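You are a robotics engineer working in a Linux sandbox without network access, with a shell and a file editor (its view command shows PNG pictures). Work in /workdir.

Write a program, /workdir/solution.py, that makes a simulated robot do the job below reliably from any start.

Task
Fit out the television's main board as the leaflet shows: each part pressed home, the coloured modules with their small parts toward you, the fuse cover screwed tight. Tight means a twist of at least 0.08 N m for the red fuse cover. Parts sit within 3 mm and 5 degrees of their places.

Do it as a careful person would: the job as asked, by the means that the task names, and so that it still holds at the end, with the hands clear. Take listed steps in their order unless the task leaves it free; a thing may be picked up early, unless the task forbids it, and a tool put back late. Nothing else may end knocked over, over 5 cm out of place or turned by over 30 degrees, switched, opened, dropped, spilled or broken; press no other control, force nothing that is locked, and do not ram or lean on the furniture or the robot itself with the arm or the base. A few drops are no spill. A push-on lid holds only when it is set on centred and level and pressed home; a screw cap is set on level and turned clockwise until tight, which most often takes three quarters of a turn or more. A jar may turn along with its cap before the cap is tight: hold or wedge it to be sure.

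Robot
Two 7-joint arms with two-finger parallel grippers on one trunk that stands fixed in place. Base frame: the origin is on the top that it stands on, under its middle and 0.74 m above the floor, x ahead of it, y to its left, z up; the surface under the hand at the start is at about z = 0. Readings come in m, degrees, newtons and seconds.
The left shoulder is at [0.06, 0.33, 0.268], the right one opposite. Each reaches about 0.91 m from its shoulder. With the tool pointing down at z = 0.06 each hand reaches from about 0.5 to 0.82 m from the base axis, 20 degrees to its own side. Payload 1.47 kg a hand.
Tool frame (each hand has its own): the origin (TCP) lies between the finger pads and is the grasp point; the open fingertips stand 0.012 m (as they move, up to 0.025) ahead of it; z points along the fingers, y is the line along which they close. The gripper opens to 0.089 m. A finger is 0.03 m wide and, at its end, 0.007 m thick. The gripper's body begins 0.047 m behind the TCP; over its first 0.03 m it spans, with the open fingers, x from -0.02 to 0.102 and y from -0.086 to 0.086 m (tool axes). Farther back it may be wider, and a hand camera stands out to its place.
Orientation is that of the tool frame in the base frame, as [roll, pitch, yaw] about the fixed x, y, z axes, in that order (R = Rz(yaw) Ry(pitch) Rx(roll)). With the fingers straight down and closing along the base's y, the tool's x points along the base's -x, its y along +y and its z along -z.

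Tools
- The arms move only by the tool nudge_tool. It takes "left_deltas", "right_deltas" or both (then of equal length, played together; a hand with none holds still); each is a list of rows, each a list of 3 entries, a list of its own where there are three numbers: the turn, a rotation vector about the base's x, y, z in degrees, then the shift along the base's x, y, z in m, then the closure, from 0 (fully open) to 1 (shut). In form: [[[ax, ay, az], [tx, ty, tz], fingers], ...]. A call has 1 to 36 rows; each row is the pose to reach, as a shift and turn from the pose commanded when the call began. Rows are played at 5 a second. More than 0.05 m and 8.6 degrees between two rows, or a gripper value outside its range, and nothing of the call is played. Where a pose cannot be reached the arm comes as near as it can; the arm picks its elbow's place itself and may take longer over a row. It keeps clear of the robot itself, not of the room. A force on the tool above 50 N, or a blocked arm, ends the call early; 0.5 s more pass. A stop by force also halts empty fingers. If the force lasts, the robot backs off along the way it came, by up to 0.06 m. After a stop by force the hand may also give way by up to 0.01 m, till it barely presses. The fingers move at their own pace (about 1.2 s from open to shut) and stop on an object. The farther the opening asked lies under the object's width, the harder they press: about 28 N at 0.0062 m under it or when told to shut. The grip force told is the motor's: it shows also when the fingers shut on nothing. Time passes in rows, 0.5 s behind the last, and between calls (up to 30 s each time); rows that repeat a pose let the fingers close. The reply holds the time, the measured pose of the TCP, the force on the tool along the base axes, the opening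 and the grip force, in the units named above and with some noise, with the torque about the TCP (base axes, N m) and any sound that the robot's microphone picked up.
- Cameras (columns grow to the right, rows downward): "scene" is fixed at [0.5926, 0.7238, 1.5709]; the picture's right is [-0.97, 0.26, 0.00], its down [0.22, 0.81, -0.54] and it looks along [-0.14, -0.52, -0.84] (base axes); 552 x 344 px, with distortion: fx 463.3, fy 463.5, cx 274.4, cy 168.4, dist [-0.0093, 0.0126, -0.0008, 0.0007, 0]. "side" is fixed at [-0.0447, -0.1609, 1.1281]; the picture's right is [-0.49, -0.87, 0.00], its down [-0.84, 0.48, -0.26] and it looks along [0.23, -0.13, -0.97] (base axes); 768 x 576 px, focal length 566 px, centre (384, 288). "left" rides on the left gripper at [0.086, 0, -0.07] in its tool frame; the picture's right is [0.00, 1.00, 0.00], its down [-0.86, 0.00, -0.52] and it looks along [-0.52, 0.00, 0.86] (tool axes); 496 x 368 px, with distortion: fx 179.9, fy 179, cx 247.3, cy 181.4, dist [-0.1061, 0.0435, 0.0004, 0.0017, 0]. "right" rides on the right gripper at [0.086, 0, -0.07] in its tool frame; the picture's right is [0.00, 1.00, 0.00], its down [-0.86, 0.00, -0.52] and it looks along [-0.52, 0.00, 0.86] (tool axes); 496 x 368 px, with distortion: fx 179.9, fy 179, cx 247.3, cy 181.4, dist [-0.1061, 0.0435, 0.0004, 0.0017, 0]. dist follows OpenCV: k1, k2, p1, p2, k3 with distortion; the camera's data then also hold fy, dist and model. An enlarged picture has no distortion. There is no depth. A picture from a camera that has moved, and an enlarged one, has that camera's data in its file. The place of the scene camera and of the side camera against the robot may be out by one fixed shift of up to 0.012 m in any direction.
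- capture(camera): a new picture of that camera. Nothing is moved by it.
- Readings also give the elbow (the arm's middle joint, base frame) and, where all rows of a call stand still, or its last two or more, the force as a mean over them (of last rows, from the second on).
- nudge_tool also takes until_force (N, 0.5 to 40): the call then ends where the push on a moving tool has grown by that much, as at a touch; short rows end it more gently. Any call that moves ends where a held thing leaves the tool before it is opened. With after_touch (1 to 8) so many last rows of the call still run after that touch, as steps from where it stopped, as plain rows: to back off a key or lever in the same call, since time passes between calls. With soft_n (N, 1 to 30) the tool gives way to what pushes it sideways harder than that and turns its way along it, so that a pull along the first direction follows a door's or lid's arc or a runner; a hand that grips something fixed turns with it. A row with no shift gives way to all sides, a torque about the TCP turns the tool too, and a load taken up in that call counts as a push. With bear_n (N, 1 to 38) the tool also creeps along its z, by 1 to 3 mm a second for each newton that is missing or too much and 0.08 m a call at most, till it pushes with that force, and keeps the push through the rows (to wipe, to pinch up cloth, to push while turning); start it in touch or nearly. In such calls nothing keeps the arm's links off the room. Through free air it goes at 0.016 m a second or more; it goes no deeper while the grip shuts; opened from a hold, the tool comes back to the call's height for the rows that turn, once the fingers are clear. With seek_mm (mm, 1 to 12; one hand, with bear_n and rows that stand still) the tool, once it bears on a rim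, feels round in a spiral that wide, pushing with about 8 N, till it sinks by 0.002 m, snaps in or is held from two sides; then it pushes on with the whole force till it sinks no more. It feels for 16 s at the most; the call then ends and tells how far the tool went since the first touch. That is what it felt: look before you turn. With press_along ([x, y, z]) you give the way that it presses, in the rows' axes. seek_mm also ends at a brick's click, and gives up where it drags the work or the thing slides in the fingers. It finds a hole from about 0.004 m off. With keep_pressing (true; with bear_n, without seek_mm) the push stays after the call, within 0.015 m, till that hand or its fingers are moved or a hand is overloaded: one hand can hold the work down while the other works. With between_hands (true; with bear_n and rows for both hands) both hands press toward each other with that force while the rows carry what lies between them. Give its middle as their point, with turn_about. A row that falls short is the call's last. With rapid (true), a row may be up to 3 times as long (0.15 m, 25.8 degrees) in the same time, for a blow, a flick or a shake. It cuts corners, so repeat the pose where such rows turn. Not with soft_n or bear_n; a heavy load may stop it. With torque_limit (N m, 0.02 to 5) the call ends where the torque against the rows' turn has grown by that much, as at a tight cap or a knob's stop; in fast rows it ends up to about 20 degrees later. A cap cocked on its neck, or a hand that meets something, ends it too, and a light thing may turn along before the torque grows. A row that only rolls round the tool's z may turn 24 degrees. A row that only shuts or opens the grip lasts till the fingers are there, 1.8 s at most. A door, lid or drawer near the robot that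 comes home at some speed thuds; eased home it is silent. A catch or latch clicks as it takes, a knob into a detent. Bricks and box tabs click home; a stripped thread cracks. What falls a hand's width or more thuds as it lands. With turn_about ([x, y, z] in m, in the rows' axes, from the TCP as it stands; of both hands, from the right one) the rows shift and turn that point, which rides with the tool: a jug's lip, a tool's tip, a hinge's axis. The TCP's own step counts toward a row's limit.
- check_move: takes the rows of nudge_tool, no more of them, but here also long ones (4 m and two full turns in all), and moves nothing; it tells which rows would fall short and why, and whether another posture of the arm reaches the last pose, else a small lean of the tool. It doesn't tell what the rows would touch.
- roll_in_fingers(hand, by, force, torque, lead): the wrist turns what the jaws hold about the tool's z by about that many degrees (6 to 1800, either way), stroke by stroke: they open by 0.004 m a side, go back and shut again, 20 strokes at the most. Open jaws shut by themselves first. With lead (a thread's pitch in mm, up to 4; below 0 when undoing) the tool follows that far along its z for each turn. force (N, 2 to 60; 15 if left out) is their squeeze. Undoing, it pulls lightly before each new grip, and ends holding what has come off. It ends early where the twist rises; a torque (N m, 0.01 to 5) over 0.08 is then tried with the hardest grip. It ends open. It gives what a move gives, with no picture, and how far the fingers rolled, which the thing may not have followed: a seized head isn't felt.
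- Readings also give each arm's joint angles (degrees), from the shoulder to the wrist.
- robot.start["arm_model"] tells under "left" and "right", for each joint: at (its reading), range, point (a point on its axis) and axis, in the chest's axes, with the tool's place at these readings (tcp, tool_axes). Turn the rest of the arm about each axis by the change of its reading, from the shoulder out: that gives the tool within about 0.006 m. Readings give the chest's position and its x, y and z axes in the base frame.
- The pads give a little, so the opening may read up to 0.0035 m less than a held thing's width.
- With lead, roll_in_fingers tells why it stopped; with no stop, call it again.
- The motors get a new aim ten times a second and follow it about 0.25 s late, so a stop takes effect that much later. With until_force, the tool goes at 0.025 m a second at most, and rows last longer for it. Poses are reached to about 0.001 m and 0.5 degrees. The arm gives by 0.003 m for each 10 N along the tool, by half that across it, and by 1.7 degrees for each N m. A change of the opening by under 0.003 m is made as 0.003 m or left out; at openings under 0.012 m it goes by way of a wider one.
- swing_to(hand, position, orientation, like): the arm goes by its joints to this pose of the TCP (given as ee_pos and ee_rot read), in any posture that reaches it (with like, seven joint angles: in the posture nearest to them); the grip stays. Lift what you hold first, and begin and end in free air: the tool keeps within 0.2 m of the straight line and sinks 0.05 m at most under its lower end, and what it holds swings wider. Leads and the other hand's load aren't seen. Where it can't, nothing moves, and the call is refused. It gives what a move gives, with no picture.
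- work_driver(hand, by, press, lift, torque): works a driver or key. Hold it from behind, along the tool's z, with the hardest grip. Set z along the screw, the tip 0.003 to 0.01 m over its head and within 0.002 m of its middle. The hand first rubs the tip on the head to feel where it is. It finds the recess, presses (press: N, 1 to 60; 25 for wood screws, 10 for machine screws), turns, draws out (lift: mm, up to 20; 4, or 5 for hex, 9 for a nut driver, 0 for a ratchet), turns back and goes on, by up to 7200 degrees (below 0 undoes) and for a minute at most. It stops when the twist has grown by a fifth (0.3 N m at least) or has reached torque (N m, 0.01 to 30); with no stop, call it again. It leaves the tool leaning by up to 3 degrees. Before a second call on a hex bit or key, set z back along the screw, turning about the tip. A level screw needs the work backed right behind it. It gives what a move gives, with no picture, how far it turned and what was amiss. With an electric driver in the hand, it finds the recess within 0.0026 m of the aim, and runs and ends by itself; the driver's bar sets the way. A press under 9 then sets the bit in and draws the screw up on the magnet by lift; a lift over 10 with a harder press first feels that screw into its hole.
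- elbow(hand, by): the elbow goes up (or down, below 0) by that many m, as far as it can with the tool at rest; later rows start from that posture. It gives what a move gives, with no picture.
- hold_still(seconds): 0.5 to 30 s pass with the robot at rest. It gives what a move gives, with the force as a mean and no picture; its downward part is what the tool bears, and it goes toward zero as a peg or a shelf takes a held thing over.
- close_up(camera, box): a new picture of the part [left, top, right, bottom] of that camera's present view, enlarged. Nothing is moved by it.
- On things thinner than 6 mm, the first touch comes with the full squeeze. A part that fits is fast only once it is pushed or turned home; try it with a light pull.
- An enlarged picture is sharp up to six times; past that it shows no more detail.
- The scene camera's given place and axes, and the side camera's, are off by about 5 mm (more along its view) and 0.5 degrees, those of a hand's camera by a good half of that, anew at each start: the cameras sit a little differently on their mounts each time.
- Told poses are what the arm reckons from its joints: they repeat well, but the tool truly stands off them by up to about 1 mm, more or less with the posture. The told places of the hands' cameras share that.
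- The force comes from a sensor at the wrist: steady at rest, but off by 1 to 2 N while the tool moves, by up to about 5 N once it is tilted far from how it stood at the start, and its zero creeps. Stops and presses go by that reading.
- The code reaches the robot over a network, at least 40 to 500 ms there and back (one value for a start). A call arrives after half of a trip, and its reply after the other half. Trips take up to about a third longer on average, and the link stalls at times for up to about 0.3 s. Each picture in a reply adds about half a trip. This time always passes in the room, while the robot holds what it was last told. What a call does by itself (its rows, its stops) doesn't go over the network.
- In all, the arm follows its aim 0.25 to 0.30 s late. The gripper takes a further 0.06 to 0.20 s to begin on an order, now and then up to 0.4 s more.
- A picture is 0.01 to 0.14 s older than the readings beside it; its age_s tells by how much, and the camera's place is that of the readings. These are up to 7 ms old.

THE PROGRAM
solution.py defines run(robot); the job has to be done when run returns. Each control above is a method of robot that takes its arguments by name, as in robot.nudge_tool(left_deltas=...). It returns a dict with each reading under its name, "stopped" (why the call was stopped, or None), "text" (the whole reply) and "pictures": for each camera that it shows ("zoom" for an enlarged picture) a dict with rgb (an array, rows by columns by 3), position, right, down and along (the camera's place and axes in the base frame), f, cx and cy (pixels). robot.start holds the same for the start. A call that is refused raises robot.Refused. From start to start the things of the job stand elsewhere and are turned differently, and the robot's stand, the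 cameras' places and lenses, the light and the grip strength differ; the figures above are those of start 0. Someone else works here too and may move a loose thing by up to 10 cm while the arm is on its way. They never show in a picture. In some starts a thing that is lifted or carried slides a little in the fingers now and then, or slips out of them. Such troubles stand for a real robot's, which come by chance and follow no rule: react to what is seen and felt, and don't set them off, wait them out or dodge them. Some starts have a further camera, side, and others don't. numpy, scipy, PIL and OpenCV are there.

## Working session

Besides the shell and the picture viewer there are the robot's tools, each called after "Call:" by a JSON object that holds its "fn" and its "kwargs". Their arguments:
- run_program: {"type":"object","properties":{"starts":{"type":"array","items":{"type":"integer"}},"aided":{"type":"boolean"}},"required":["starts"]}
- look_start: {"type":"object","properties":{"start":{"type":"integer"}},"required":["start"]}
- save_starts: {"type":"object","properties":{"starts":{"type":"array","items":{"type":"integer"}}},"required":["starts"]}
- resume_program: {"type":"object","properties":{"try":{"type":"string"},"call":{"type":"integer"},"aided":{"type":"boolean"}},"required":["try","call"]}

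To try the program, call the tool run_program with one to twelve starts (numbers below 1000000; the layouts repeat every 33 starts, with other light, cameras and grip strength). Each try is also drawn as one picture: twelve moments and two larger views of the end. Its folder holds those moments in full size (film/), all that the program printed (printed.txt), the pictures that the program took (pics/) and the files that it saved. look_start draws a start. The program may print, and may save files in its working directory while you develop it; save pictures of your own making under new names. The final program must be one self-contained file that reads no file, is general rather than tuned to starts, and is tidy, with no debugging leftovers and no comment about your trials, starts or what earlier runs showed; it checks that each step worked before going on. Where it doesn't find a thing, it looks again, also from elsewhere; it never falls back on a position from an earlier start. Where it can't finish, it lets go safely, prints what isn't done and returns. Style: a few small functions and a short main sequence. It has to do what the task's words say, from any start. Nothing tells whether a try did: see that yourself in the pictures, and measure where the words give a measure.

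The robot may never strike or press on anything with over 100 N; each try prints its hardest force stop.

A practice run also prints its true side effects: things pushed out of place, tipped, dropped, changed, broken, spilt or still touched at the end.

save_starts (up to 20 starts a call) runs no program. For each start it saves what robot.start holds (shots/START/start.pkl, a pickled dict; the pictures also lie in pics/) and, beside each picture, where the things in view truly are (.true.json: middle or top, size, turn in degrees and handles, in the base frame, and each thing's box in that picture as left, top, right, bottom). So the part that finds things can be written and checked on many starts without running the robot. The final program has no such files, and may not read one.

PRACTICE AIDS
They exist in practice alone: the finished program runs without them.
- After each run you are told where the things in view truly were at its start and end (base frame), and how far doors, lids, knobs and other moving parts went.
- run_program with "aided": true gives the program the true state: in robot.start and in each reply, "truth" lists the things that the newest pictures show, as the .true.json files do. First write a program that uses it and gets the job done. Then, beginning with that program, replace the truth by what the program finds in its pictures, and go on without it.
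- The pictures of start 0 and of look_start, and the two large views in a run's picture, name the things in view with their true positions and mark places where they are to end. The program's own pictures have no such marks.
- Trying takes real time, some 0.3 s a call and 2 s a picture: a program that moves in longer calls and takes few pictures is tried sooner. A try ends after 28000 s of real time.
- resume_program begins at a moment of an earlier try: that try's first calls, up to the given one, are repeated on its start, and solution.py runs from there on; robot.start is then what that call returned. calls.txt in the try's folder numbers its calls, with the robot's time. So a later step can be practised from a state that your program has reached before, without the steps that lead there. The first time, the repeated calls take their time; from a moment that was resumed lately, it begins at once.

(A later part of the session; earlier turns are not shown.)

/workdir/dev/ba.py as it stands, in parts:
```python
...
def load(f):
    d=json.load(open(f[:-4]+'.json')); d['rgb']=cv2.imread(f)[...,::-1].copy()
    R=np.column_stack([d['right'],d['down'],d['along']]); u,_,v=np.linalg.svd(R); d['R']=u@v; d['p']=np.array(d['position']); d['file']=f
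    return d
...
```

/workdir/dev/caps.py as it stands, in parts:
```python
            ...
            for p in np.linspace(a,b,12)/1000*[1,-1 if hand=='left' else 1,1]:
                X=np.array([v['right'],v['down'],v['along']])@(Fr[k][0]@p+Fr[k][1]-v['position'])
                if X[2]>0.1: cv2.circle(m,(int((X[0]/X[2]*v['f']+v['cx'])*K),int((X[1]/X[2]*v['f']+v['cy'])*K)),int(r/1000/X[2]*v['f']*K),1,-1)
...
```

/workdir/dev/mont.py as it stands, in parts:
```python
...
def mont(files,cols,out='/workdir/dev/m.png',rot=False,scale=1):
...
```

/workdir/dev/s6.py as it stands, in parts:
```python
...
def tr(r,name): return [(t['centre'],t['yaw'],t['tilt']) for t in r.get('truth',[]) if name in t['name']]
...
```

View /workdir/dev/m.png

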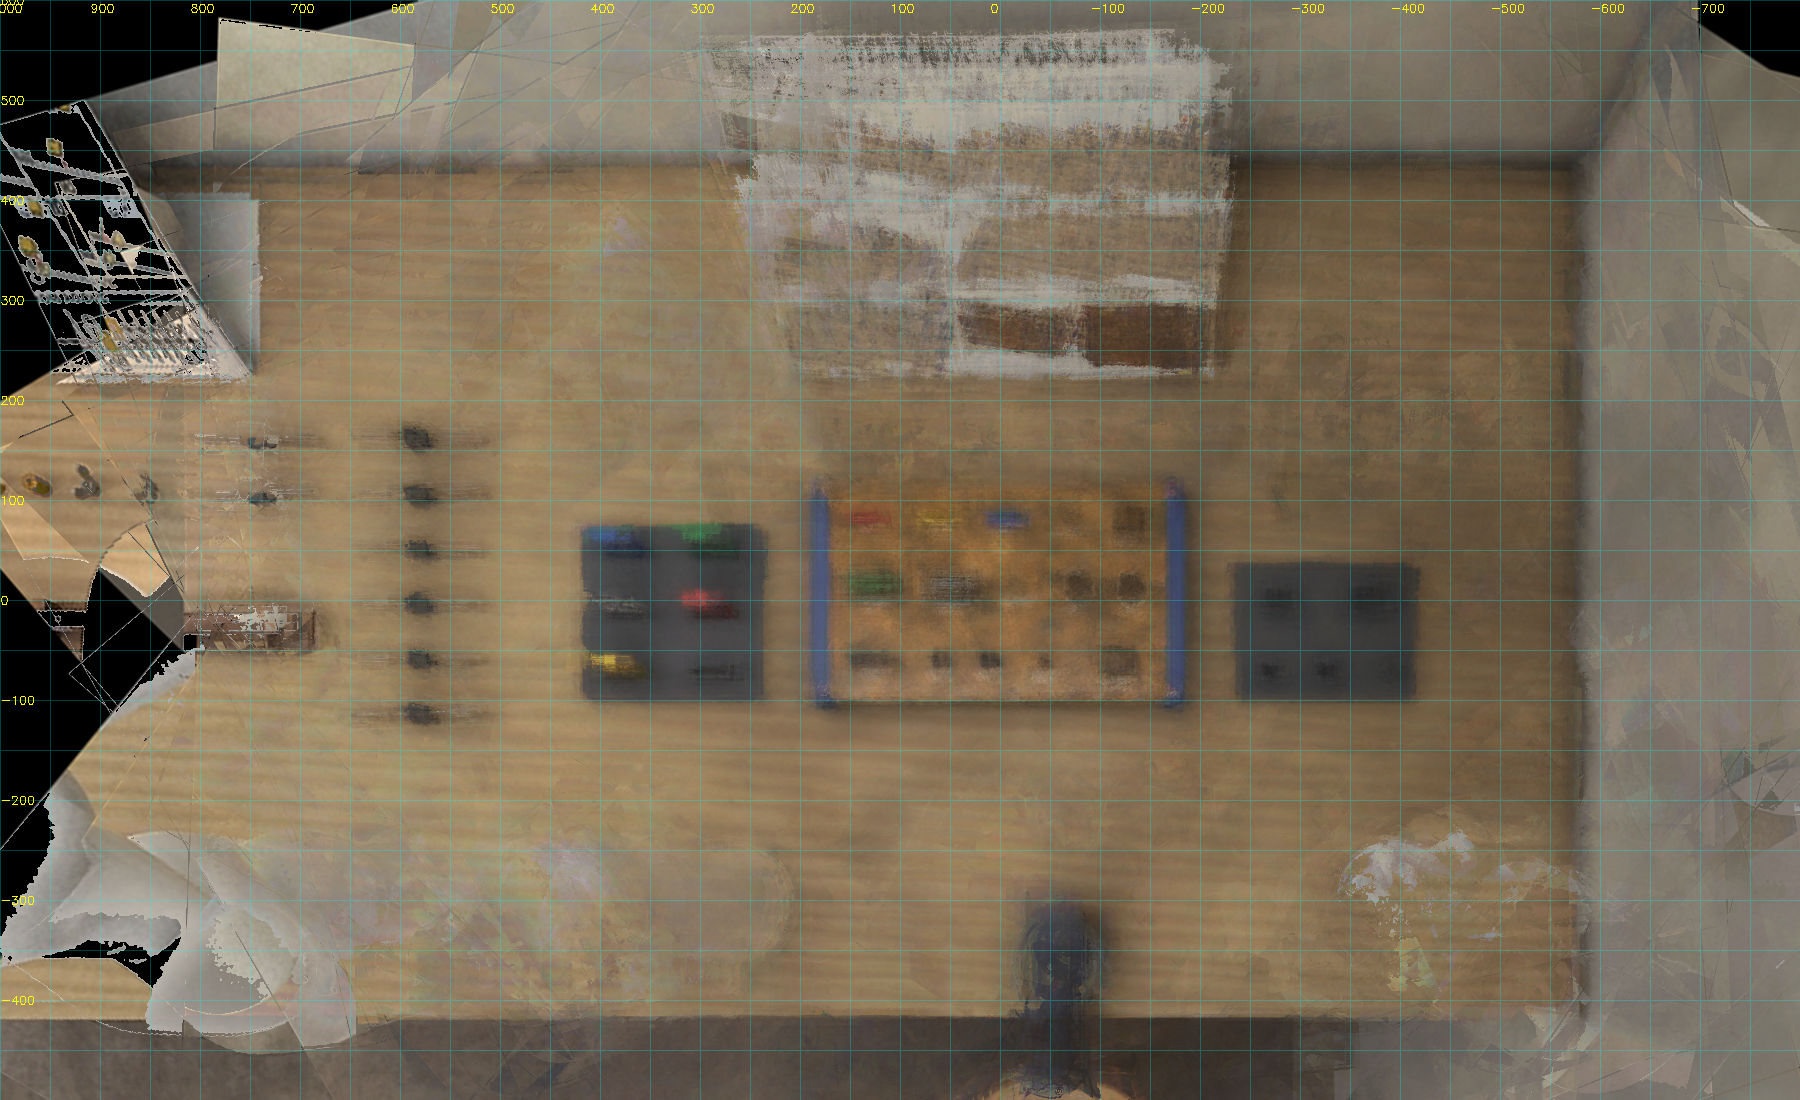

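```bash
mkdir -p /workdir/src; cd /workdir; cat > src/10_geometry.py <<'EOF'
# ---------------------------------------------------------------- poses and solids

MM = 0.001
X, Y, Z = np.eye(3)


def unit(v):
    return v / np.maximum(np.linalg.norm(v, axis=-1, keepdims=True), 1e-12)


def pose(at=(0, 0, 0), axes=np.eye(3)):
    out = np.eye(4)
    out[:3, :3], out[:3, 3] = axes, at
    return out


def turn(axis, degrees):
    return pose(axes=Rotation.from_rotvec(np.radians(degrees) * np.asarray(axis)).as_matrix())


def inverse(T):
    return pose(-T[:3, :3].T @ T[:3, 3], T[:3, :3].T)


def apply(T, points):
    return np.asarray(points) @ T[:3, :3].T + T[:3, 3]


def displaced(T, step):
    """T shifted by step[:3] and turned about its own origin by the rotation vector step[3:], in outer axes."""
    return pose(T[:3, 3] + step[:3], Rotation.from_rotvec(step[3:]).as_matrix() @ T[:3, :3])


def step_between(A, B):
    return np.r_[B[:3, 3] - A[:3, 3], Rotation.from_matrix(B[:3, :3] @ A[:3, :3].T).as_rotvec()]


def spread(shift_mm, degrees):
    """How far a pose may be out: three shifts and three turns."""
    return np.r_[np.ones(3) * shift_mm * MM, np.radians(np.ones(3) * degrees)]


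class Solid:
    """A convex body between two polygons (mm), with its faces for ray casting and its edges for matching."""

    def __init__(self, colour, low, high, bevel=0.0, smooth=False):
        self.colour, self.bevel = colour, bevel * MM
        low, high = np.array(low, float) * MM, np.array(high, float) * MM
        self.corners = np.vstack([low, high])
        self.middle = (self.corners.min(0) + self.corners.max(0)) / 2
        self.half = np.ptp(self.corners, axis=0) / 2
        n = len(low)
        sides = unit(np.cross(np.roll(low, -1, 0) - low, high - low))
        lid = unit(np.cross(low[1] - low[0], low[2] - low[1]))
        self.normals = np.vstack([sides, -lid, lid])
        self.offsets = (self.normals * np.vstack([low, low[0], high[0]])).sum(1)
        rows = []
        for i in range(n):
            j = (i + 1) % n
            for a, b, face, soft in ((low[i], low[j], -lid, 0), (high[i], high[j], lid, 0),
                                     (low[i], high[i], sides[i - 1], smooth)):
                count = int(np.clip(np.round(np.linalg.norm(b - a) / (2 * MM)), smooth, 30))
                rows += [np.r_[a + (b - a) * (k + 0.5) / count, unit(b - a), sides[i], face, soft]
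                         for k in range(count)]
        self.edges = np.array(rows)

    def depth(self, eye, rays):
        """Where each ray enters, in units of its length; inf for a miss."""
        slope = rays @ self.normals.T
        reach = (self.offsets - self.normals @ eye) / np.where(np.abs(slope) < 1e-12, 1e-12, slope)
        enter = np.where(slope <= -1e-12, reach, -np.inf).max(1)
        leave = np.where(slope > -1e-12, reach, np.inf).min(1)
        return np.where((enter <= leave) & (enter > 0), enter, np.inf)

    def outline(self, eye):
        """Points and directions of the edges that face the eye, and which of them are contours."""
        point, along, one, other, soft = np.split(self.edges, [3, 6, 9, 12], axis=1)
        faces = [((eye - point) * normal).sum(1) > 0 for normal in (one, other)]
        contour = faces[0] != faces[1]
        keep = contour | (faces[0] & (soft[:, 0] == 0))
        outward = unit(np.cross(along, eye - point))
        outward *= np.sign((outward * (one + other)).sum(1, keepdims=True))
        outward = np.where(contour[:, None], outward, unit(one + other))
        core = (one + other) / (1 + (one * other).sum(1, keepdims=True))
        return point[keep], (self.bevel * (outward - core))[keep], along[keep], contour[keep]


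def span(extent):
    return (-extent / 2, extent / 2) if np.isscalar(extent) else extent


def block(colour, x, y, z, at=(0, 0), bevel=0.0):
    """A box; each extent is a range, or a size about the middle."""
    (x0, x1), (y0, y1) = np.add(span(x), at[0]), np.add(span(y), at[1])
    low, high = ([(x0, y0, h), (x1, y0, h), (x1, y1, h), (x0, y1, h)] for h in span(z))
    return Solid(colour, low, high, bevel)


def drum(colour, diameter, z, at=(0, 0), bevel=0.0, top=None):
    """An upright cylinder, or a cone that narrows to the diameter top."""
    angles = np.arange(24) * np.pi / 12
    circle = np.c_[np.cos(angles), np.sin(angles)] * 1.004 / 2
    low, high = (np.c_[circle * d + at, np.full(24, h)] for d, h in zip((diameter, top or diameter), z))
    return Solid(colour, low, high, bevel, smooth=True)


def cast(bodies, eye, rays):
    """Depth and colour of the first solid on each ray; bodies are (solids, pose) pairs."""
    depth, colour = np.full(len(rays), np.inf), np.full(len(rays), -1)
    lengths = np.linalg.norm(rays, axis=1)
    for solids, T in bodies:
        start, ways = apply(inverse(T), eye), rays @ T[:3, :3]
        for solid in solids:
            to = solid.middle - start
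            near = np.flatnonzero(to @ to - (ways @ to / lengths) ** 2 <= solid.half @ solid.half)
            found = solid.depth(start, ways[near])
            first = found < depth[near]
            depth[near[first]], colour[near[first]] = found[first], solid.colour
    return depth, colour
EOF
cat > src/30_vision.py <<'EOF'
# ---------------------------------------------------------------- pictures

class View:
    """An enlarged (so undistorted) picture and the pose of its camera."""

    def __init__(self, picture, mount=np.eye(4)):
        axes = Rotation.from_matrix(np.column_stack([picture[k] for k in ("right", "down", "along")]))
        self.told = pose(picture["position"], axes.as_matrix())
        self.pose = self.told @ mount
        self.f, self.centre = picture["f"], np.array([picture["cx"], picture["cy"]])
        self.rgb = picture["rgb"]
        self.size = np.array(self.rgb.shape[1::-1])
        level = cv2.GaussianBlur(np.log(self.rgb.astype(np.float32) + 25), (0, 0), 0.8)
        self.slopes = [cv2.Scharr(level, -1, *order, scale=1 / 32) for order in ((1, 0), (0, 1))]

    @property
    def eye(self):
        return self.pose[:3, 3]

    def project(self, points):
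        local = apply(inverse(self.pose), points)
        return local[..., :2] / np.maximum(local[..., 2:], 1e-6) * self.f + self.centre

    def rays(self, pixels):
        return np.c_[(pixels - self.centre) / self.f, np.ones(len(pixels))] @ self.pose[:3, :3].T

    def shows(self, pixels, border=2):
        return ((pixels > border) & (pixels < self.size - 1 - border)).all(-1)


def sample(image, pixels):
    return cv2.remap(image, pixels.astype(np.float32), None, cv2.INTER_LINEAR, borderMode=cv2.BORDER_REPLICATE)


def visible_edges(view, solids, T, others):
    """Edge points of the solids (their own frame) that the view shows, with directions and weights."""
    eye = apply(inverse(T), view.eye)
    point, inset, along, contour = (np.concatenate(a) for a in zip(*(s.outline(eye) for s in solids)))
    keep = np.flatnonzero(view.shows(view.project(apply(T, point)), 4))
    rays = apply(T, point[keep]) - view.eye
    depth, _ = cast([(solids, T), *others], view.eye, rays)
    keep = keep[(1 - depth) * np.linalg.norm(rays, axis=1) < 0.3 * MM]
    return (point + inset)[keep], along[keep], np.where(contour[keep], 1.0, 0.5)


def edge_steps(view, points, along, reach):
    """Search across each edge point: its pixel and normal, and the place and strength of the steps found."""
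    pixels = view.project(points)
    tangent = unit(view.project(points + along * 0.1 * MM) - pixels)
    normal = tangent[:, ::-1] * [1, -1]
    offsets = np.arange(-reach - 1, reach + 2)
    lines = pixels[:, None] + offsets[:, None] * normal[:, None]
    du, dv = (sum(sample(image, lines + k * tangent[:, None]) for k in (-2, 0, 2)) / 3 for image in view.slopes)
    across, lengthwise = (((du * way[:, :1, None] + dv * way[:, 1:, None]) ** 2).sum(2) for way in (normal, tangent))
    step = np.sqrt(np.maximum(across - 3 * lengthwise, 0))
    before, here, after = step[:, :-2], step[:, 1:-1], step[:, 2:]
    peak = (here > before) & (here >= after)
    where = offsets[1:-1] + peak * 0.5 * (before - after) / np.minimum(before - 2 * here + after, -1e-9)
    return pixels, normal, where, peak * here ** 2 / (here ** 2 + 0.03 ** 2)


def align(solids, T, shots, leeway, reaches=(4, 2, 1)):
    """Move a model onto the edges in the shots, (view, other bodies) pairs, searching so many mm around them.

    Returns the pose and the share of the model's edges that was found."""
    prior = T
    for reach in reaches:
        marks = []
        for view, others in shots:
            points, along, weight = visible_edges(view, solids, T, others)
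            if len(points) > 5:
                per_mm = MM * view.f / np.linalg.norm(apply(T, points) - view.eye, axis=1).mean()
                width = max(2, round(reach * per_mm))
                marks.append((view, points, weight, width,
                              *edge_steps(view, apply(T, points), along @ T[:3, :3].T, width)))
        if not marks:
            return T, 0.0
        for narrow in (0.6, 0.5, 0.4, 0.35, 0.3, 0.3):
            normal_matrix, pull = np.diag(leeway ** -2.0), step_between(T, prior) / leeway ** 2
            found = total = 0.0
            for view, points, weight, width, pixels, normal, where, strength in marks:
                world, sigma = apply(T, points), max(0.7, narrow * width)
                now = view.project(world)
                miss = where - ((now - pixels) * normal).sum(1, keepdims=True)
                share = strength * np.exp(-0.5 * (miss / sigma) ** 2)
                support = share.sum(1)
                miss = (share * miss).sum(1) / (support + 1e-9)
                trust = weight * support / (support + 0.15) / (2 * sigma) ** 2
                gradient = np.c_[normal * view.f, -(normal * (now - view.centre)).sum(1)] @ view.pose[:3, :3].T
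                gradient /= (world - view.eye) @ view.pose[:3, 2:3]
                jacobian = np.c_[gradient, np.cross(world - T[:3, 3], gradient)]
                normal_matrix += jacobian.T @ (jacobian * trust[:, None])
                pull += jacobian.T @ (miss * trust)
                found, total = found + weight @ share.max(1), total + weight.sum()
            T = displaced(T, np.linalg.solve(normal_matrix, pull))
    return T, found / total
EOF
cat > src/00_head.py <<'EOF'
"""Fit out the television's main board in the leaflet's order."""
import itertools
from dataclasses import dataclass, field

import cv2
import numpy as np
from scipy.spatial.transform import Rotation
EOF
cat > dev/core.py <<'EOF'
import glob,json,pickle,sys,time
sys.path.insert(0,'/workdir/dev')
for _f in sorted(glob.glob('/workdir/src/[0-8]*.py')): exec(compile(open(_f).read(),_f,'exec'))
from mont import mont
np.set_printoptions(precision=4,suppress=True,linewidth=200)
def pic(f):
    d=json.load(open(f[:-4]+'.json')); d['rgb']=cv2.imread(f)[...,::-1].copy(); return d
def draw(view,bodies,K=2,others=(),crop=None):
    im=cv2.resize(view.rgb[...,::-1],None,fx=K,fy=K,interpolation=cv2.INTER_CUBIC); allp=[]
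    for solids,T in bodies:
        p,a,w=visible_edges(view,solids,T,others)
        uv=(view.project(apply(T,p))+0.5)*K-0.5; allp+=list(uv)
        for q,ww in zip(uv,w): cv2.circle(im,tuple(int(round(c*16)) for c in q),14,(0,255,0) if ww>.7 else (255,0,255),-1,cv2.LINE_AA,4)
    if crop and allp:
        lo=np.maximum(np.min(allp,0)-crop,0).astype(int); hi=(np.max(allp,0)+crop).astype(int); im=im[lo[1]:hi[1],lo[0]:hi[0]]
    return im
def fit_dims(make,dims,items,sig=3.0,reaches=(2,1,1,0.6),fixed=(),leeway=None,verbose=True):
    """items: list of [T,views]; make(dims)->solids. Joint fit of dims and each item's pose."""
    keys=[k for k in dims if k not in fixed]; dims=dict(dims); d0=dict(dims); n=len(keys)
    leeway=spread([5,5,0.3],[.1,.1,5]) if leeway is None else leeway; T0=[it[0] for it in items]
    for reach in reaches:
        base=make(dims); pert=[make({**dims,k:dims[k]+1e-3}) for k in keys]; rows=[]
        for ii,(T,views) in enumerate(items):
            for v in views:
                eye=apply(inverse(T),v.eye)
                def pts(solids):
                    out=[]
                    for s,b in zip(solids,base):
                        if s.edges.shape!=b.edges.shape: s=b
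                        o=s.outline(eye); ob=b.outline(eye)
                        if len(o[0])!=len(ob[0]): o=ob
                        out.append(o[0]+o[1])
                    return np.concatenate(out)
                allp=pts(base); p,a,w=visible_edges(v,base,T,getattr(v,'others',()))
                if len(p)<5: continue
                from scipy.spatial import cKDTree
                idx=cKDTree(allp).query(p)[1]
                per=MM*v.f/np.linalg.norm(apply(T,p)-v.eye,axis=1).mean(); width=max(2,round(reach*per))
                pix,nor,where,st=edge_steps(v,apply(T,p),a@T[:3,:3].T,width)
                J=np.zeros((len(p),n+6*len(items)))
                for j in range(n):
                    ch=[i for i,(s,b) in enumerate(zip(pert[j],base)) if s.edges.shape!=b.edges.shape or s.bevel!=b.bevel or not np.array_equal(s.edges,b.edges)]
                    if ch: J[:,j]=((v.project(apply(T,pts([pert[j][i] if i in ch else base[i] for i in range(len(base))])[idx]))-pix)*nor).sum(1)/1e-3
                for j in range(6): J[:,n+6*ii+j]=((v.project(apply(displaced(T,np.eye(6)[j]*1e-6),p))-pix)*nor).sum(1)/1e-6
                rows.append((J,where,st,w,width))
        x=np.zeros(n+6*len(items)); pw=np.r_[np.full(n,sig),np.tile(leeway,len(items))]**-2.
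        xp=np.r_[[d0[k]-dims[k] for k in keys],np.concatenate([step_between(it[0],t0) for it,t0 in zip(items,T0)])]
        for narrow in (.6,.5,.4,.35,.3,.3,.3,.3):
            A=np.diag(pw); b=pw*(xp-x); fs=0;tt=0
            for J,where,st,w,width in rows:
                sg=max(.7,narrow*width); miss=where-(J@x)[:,None]; sh=st*np.exp(-.5*(miss/sg)**2); su=sh.sum(1); m=(sh*miss).sum(1)/(su+1e-9); tr=w*su/(su+.15)/(2*sg)**2
                A+=J.T@(J*tr[:,None]); b+=J.T@(m*tr); fs+=w@sh.max(1); tt+=w.sum()
            x+=np.linalg.solve(A,b)
        for j,k in enumerate(keys): dims[k]+=x[j]
        for ii,it in enumerate(items): it[0]=displaced(it[0],x[n+6*ii:n+6*ii+6])
    sd=np.sqrt(np.diag(np.linalg.inv(A)))
    if verbose: print('support %.2f'%(fs/tt),' '.join('%s=%.2f%s'%(k,dims[k],'?' if sd[j]>0.3 else '') for j,k in enumerate(keys)))
    return dims
EOF
cat > dev/fit_board.py <<'EOF'
from core import *
V,x=pickle.load(open('/workdir/dev/boardviews.pkl','rb'))
views=[]
for d in V:
    v=View(d); v.pose=pose(d['p'],d['R']); views.append(v)
B=pose([0.31,-0.29,0])
def collar(d):
    return [block(0,d['ox'],d['oy'],(29,d['h'])),block(0,d['ix'],d['iy'],(d['h']-0.01,d['h']+0.01))]
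def ring(d): return [drum(0,d['o'],(29,d['h'])),drum(0,d['i'],(d['h']-.01,d['h']+.01))]
def tab(d): return [block(0,d['ox'],d['oy'],(29,d['h']))]
def screw(d): return [drum(0,d['o'],(d['l'],d['h']),bevel=0.6)]
S={'red':(72.4,125.5,collar,dict(ox=11.4,oy=44,ix=6.6,iy=39,h=36)),'yellow':(72.7,58.5,collar,dict(ox=11.4,oy=44,ix=6.6,iy=39,h=36)),'blue':(72.7,-8.8,collar,dict(ox=11.4,oy=44,ix=6.6,iy=39,h=36)),
'green':(5.3,122.3,collar,dict(ox=11.4,oy=44,ix=6.6,iy=39,h=36)),'white':(5.5,45.3,collar,dict(ox=11.4,oy=44,ix=6.6,iy=39,h=36)),
'can1':(5.2,121,collar,dict(ox=30,oy=60,ix=27.6,iy=57.6,h=35)),'can2':(5.4,44.7,collar,dict(ox=30,oy=60,ix=27.6,iy=57.6,h=35)),
'fly':(73,-127.5,collar,dict(ox=24,oy=30,ix=19,iy=25,h=36)),'tuner':(-66,120.5,collar,dict(ox=13.6,oy=52,ix=8.6,iy=47,h=36)),
'rel1':(-66,56.2,collar,dict(ox=17.6,oy=21,ix=12.6,iy=16,h=36)),'rel2':(-66,8.8,collar,dict(ox=17.6,oy=21,ix=12.6,iy=16,h=36)),'pow':(-65.5,-119,collar,dict(ox=28,oy=34,ix=23,iy=29,h=36)),
'cap1':(5.6,-79,ring,dict(o=31.6,i=28,h=38)),'cap2':(5.8,-131.7,ring,dict(o=31.6,i=28,h=38)),'fuse':(-66,-45.7,ring,dict(o=13,i=7,h=46)),
'hs1':(73,-69,tab,dict(ox=4,oy=9.6,h=47)),'hs2':(5.5,-21.6,tab,dict(ox=4,oy=9.6,h=47)),
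's1':(97,168,screw,dict(o=15.5,l=37,h=40)),'s2':(-97,168,screw,dict(o=15.5,l=37,h=40)),'s3':(97,-168,screw,dict(o=15.5,l=37,h=40)),'s4':(-97,-168,screw,dict(o=15.5,l=37,h=40))}
ims=[];bodies=[]
for k,(u,w,mk,d) in S.items():
    it=[[B@pose([u*MM,w*MM,0]),views]]; print(k,end=' ')
    d=fit_dims(mk,d,it,reaches=(3,2,1,0.6),leeway=spread([3,3,.001],[.001,.001,.001]),verbose=False)
    print((it[0][0][:2,3]-B[:2,3])*1000,{a:round(float(b),2) for a,b in d.items()}); bodies.append((mk(d),it[0][0]))
mont([draw(views[i],bodies) for i in (7,9,11,20)],2)
EOF
cd dev; time python3 fit_board.py
```

```text
red [ 72.3449 124.2388] {'ox': 11.29, 'oy': 41.43, 'ix': 6.34, 'iy': 41.42, 'h': 36.88}
yellow [72.5451 58.3554] {'ox': 11.33, 'oy': 43.79, 'ix': 6.28, 'iy': 38.62, 'h': 37.0}
blue [72.7236 -8.7944] {'ox': 11.42, 'oy': 43.93, 'ix': 6.25, 'iy': 38.84, 'h': 36.98}
green [  5.2391 122.2   ] {'ox': 11.25, 'oy': 43.79, 'ix': 6.44, 'iy': 38.91, 'h': 37.07}
white [ 5.4183 45.0832] {'ox': 11.42, 'oy': 43.8, 'ix': 6.17, 'iy': 38.67, 'h': 37.3}
can1 [  5.2442 121.5331] {'ox': 27.74, 'oy': 59.14, 'ix': 27.73, 'iy': 59.15, 'h': 33.91}
can2 [ 5.392  45.0776] {'ox': 28.21, 'oy': 59.34, 'ix': 28.39, 'iy': 59.56, 'h': 31.89}
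fly [  72.9898 -127.9214] {'ox': 23.64, 'oy': 29.6, 'ix': 18.85, 'iy': 25.0, 'h': 36.87}
tuner [-65.8285 120.065 ] {'ox': 13.63, 'oy': 51.68, 'ix': 8.88, 'iy': 46.9, 'h': 36.83}
rel1 [-65.6273  54.8955] {'ox': 17.62, 'oy': 21.0, 'ix': 12.87, 'iy': 16.87, 'h': 36.98}
rel2 [-65.526    7.9131] {'ox': 17.71, 'oy': 21.0, 'ix': 12.86, 'iy': 16.93, 'h': 36.86}
pow [ -65.1917 -118.2661] {'ox': 27.67, 'oy': 33.66, 'ix': 22.89, 'iy': 29.0, 'h': 36.85}
cap1 [  5.7789 -78.0387] {'o': 31.89, 'i': 25.44, 'h': 38.86}
cap2 [   5.6054 -131.3664] {'o': 29.62, 'i': 29.67, 'h': 39.78}
fuse [-65.4003 -45.1672] {'o': 13.88, 'i': 6.69, 'h': 48.09}
hs1 [ 72.7309 -69.7162] {'ox': 4.28, 'oy': 9.86, 'h': 47.99}
hs2 [  5.7324 -21.943 ] {'ox': 4.32, 'oy': 10.11, 'h': 48.06}
s1 [ 98.1156 169.4574] {'o': 15.98, 'l': 34.62, 'h': 35.11}
s2 [-98.0305 169.0275] {'o': 14.39, 'l': 35.73, 'h': 36.16}
s3 [  99.0059 -168.7344] {'o': 16.05, 'l': 34.66, 'h': 35.15}
s4 [ -97.1208 -169.3131] {'o': 16.09, 'l': 34.54, 'h': 35.05}
real	0m8.997s
user	0m8.846s
sys	0m0.260s
```

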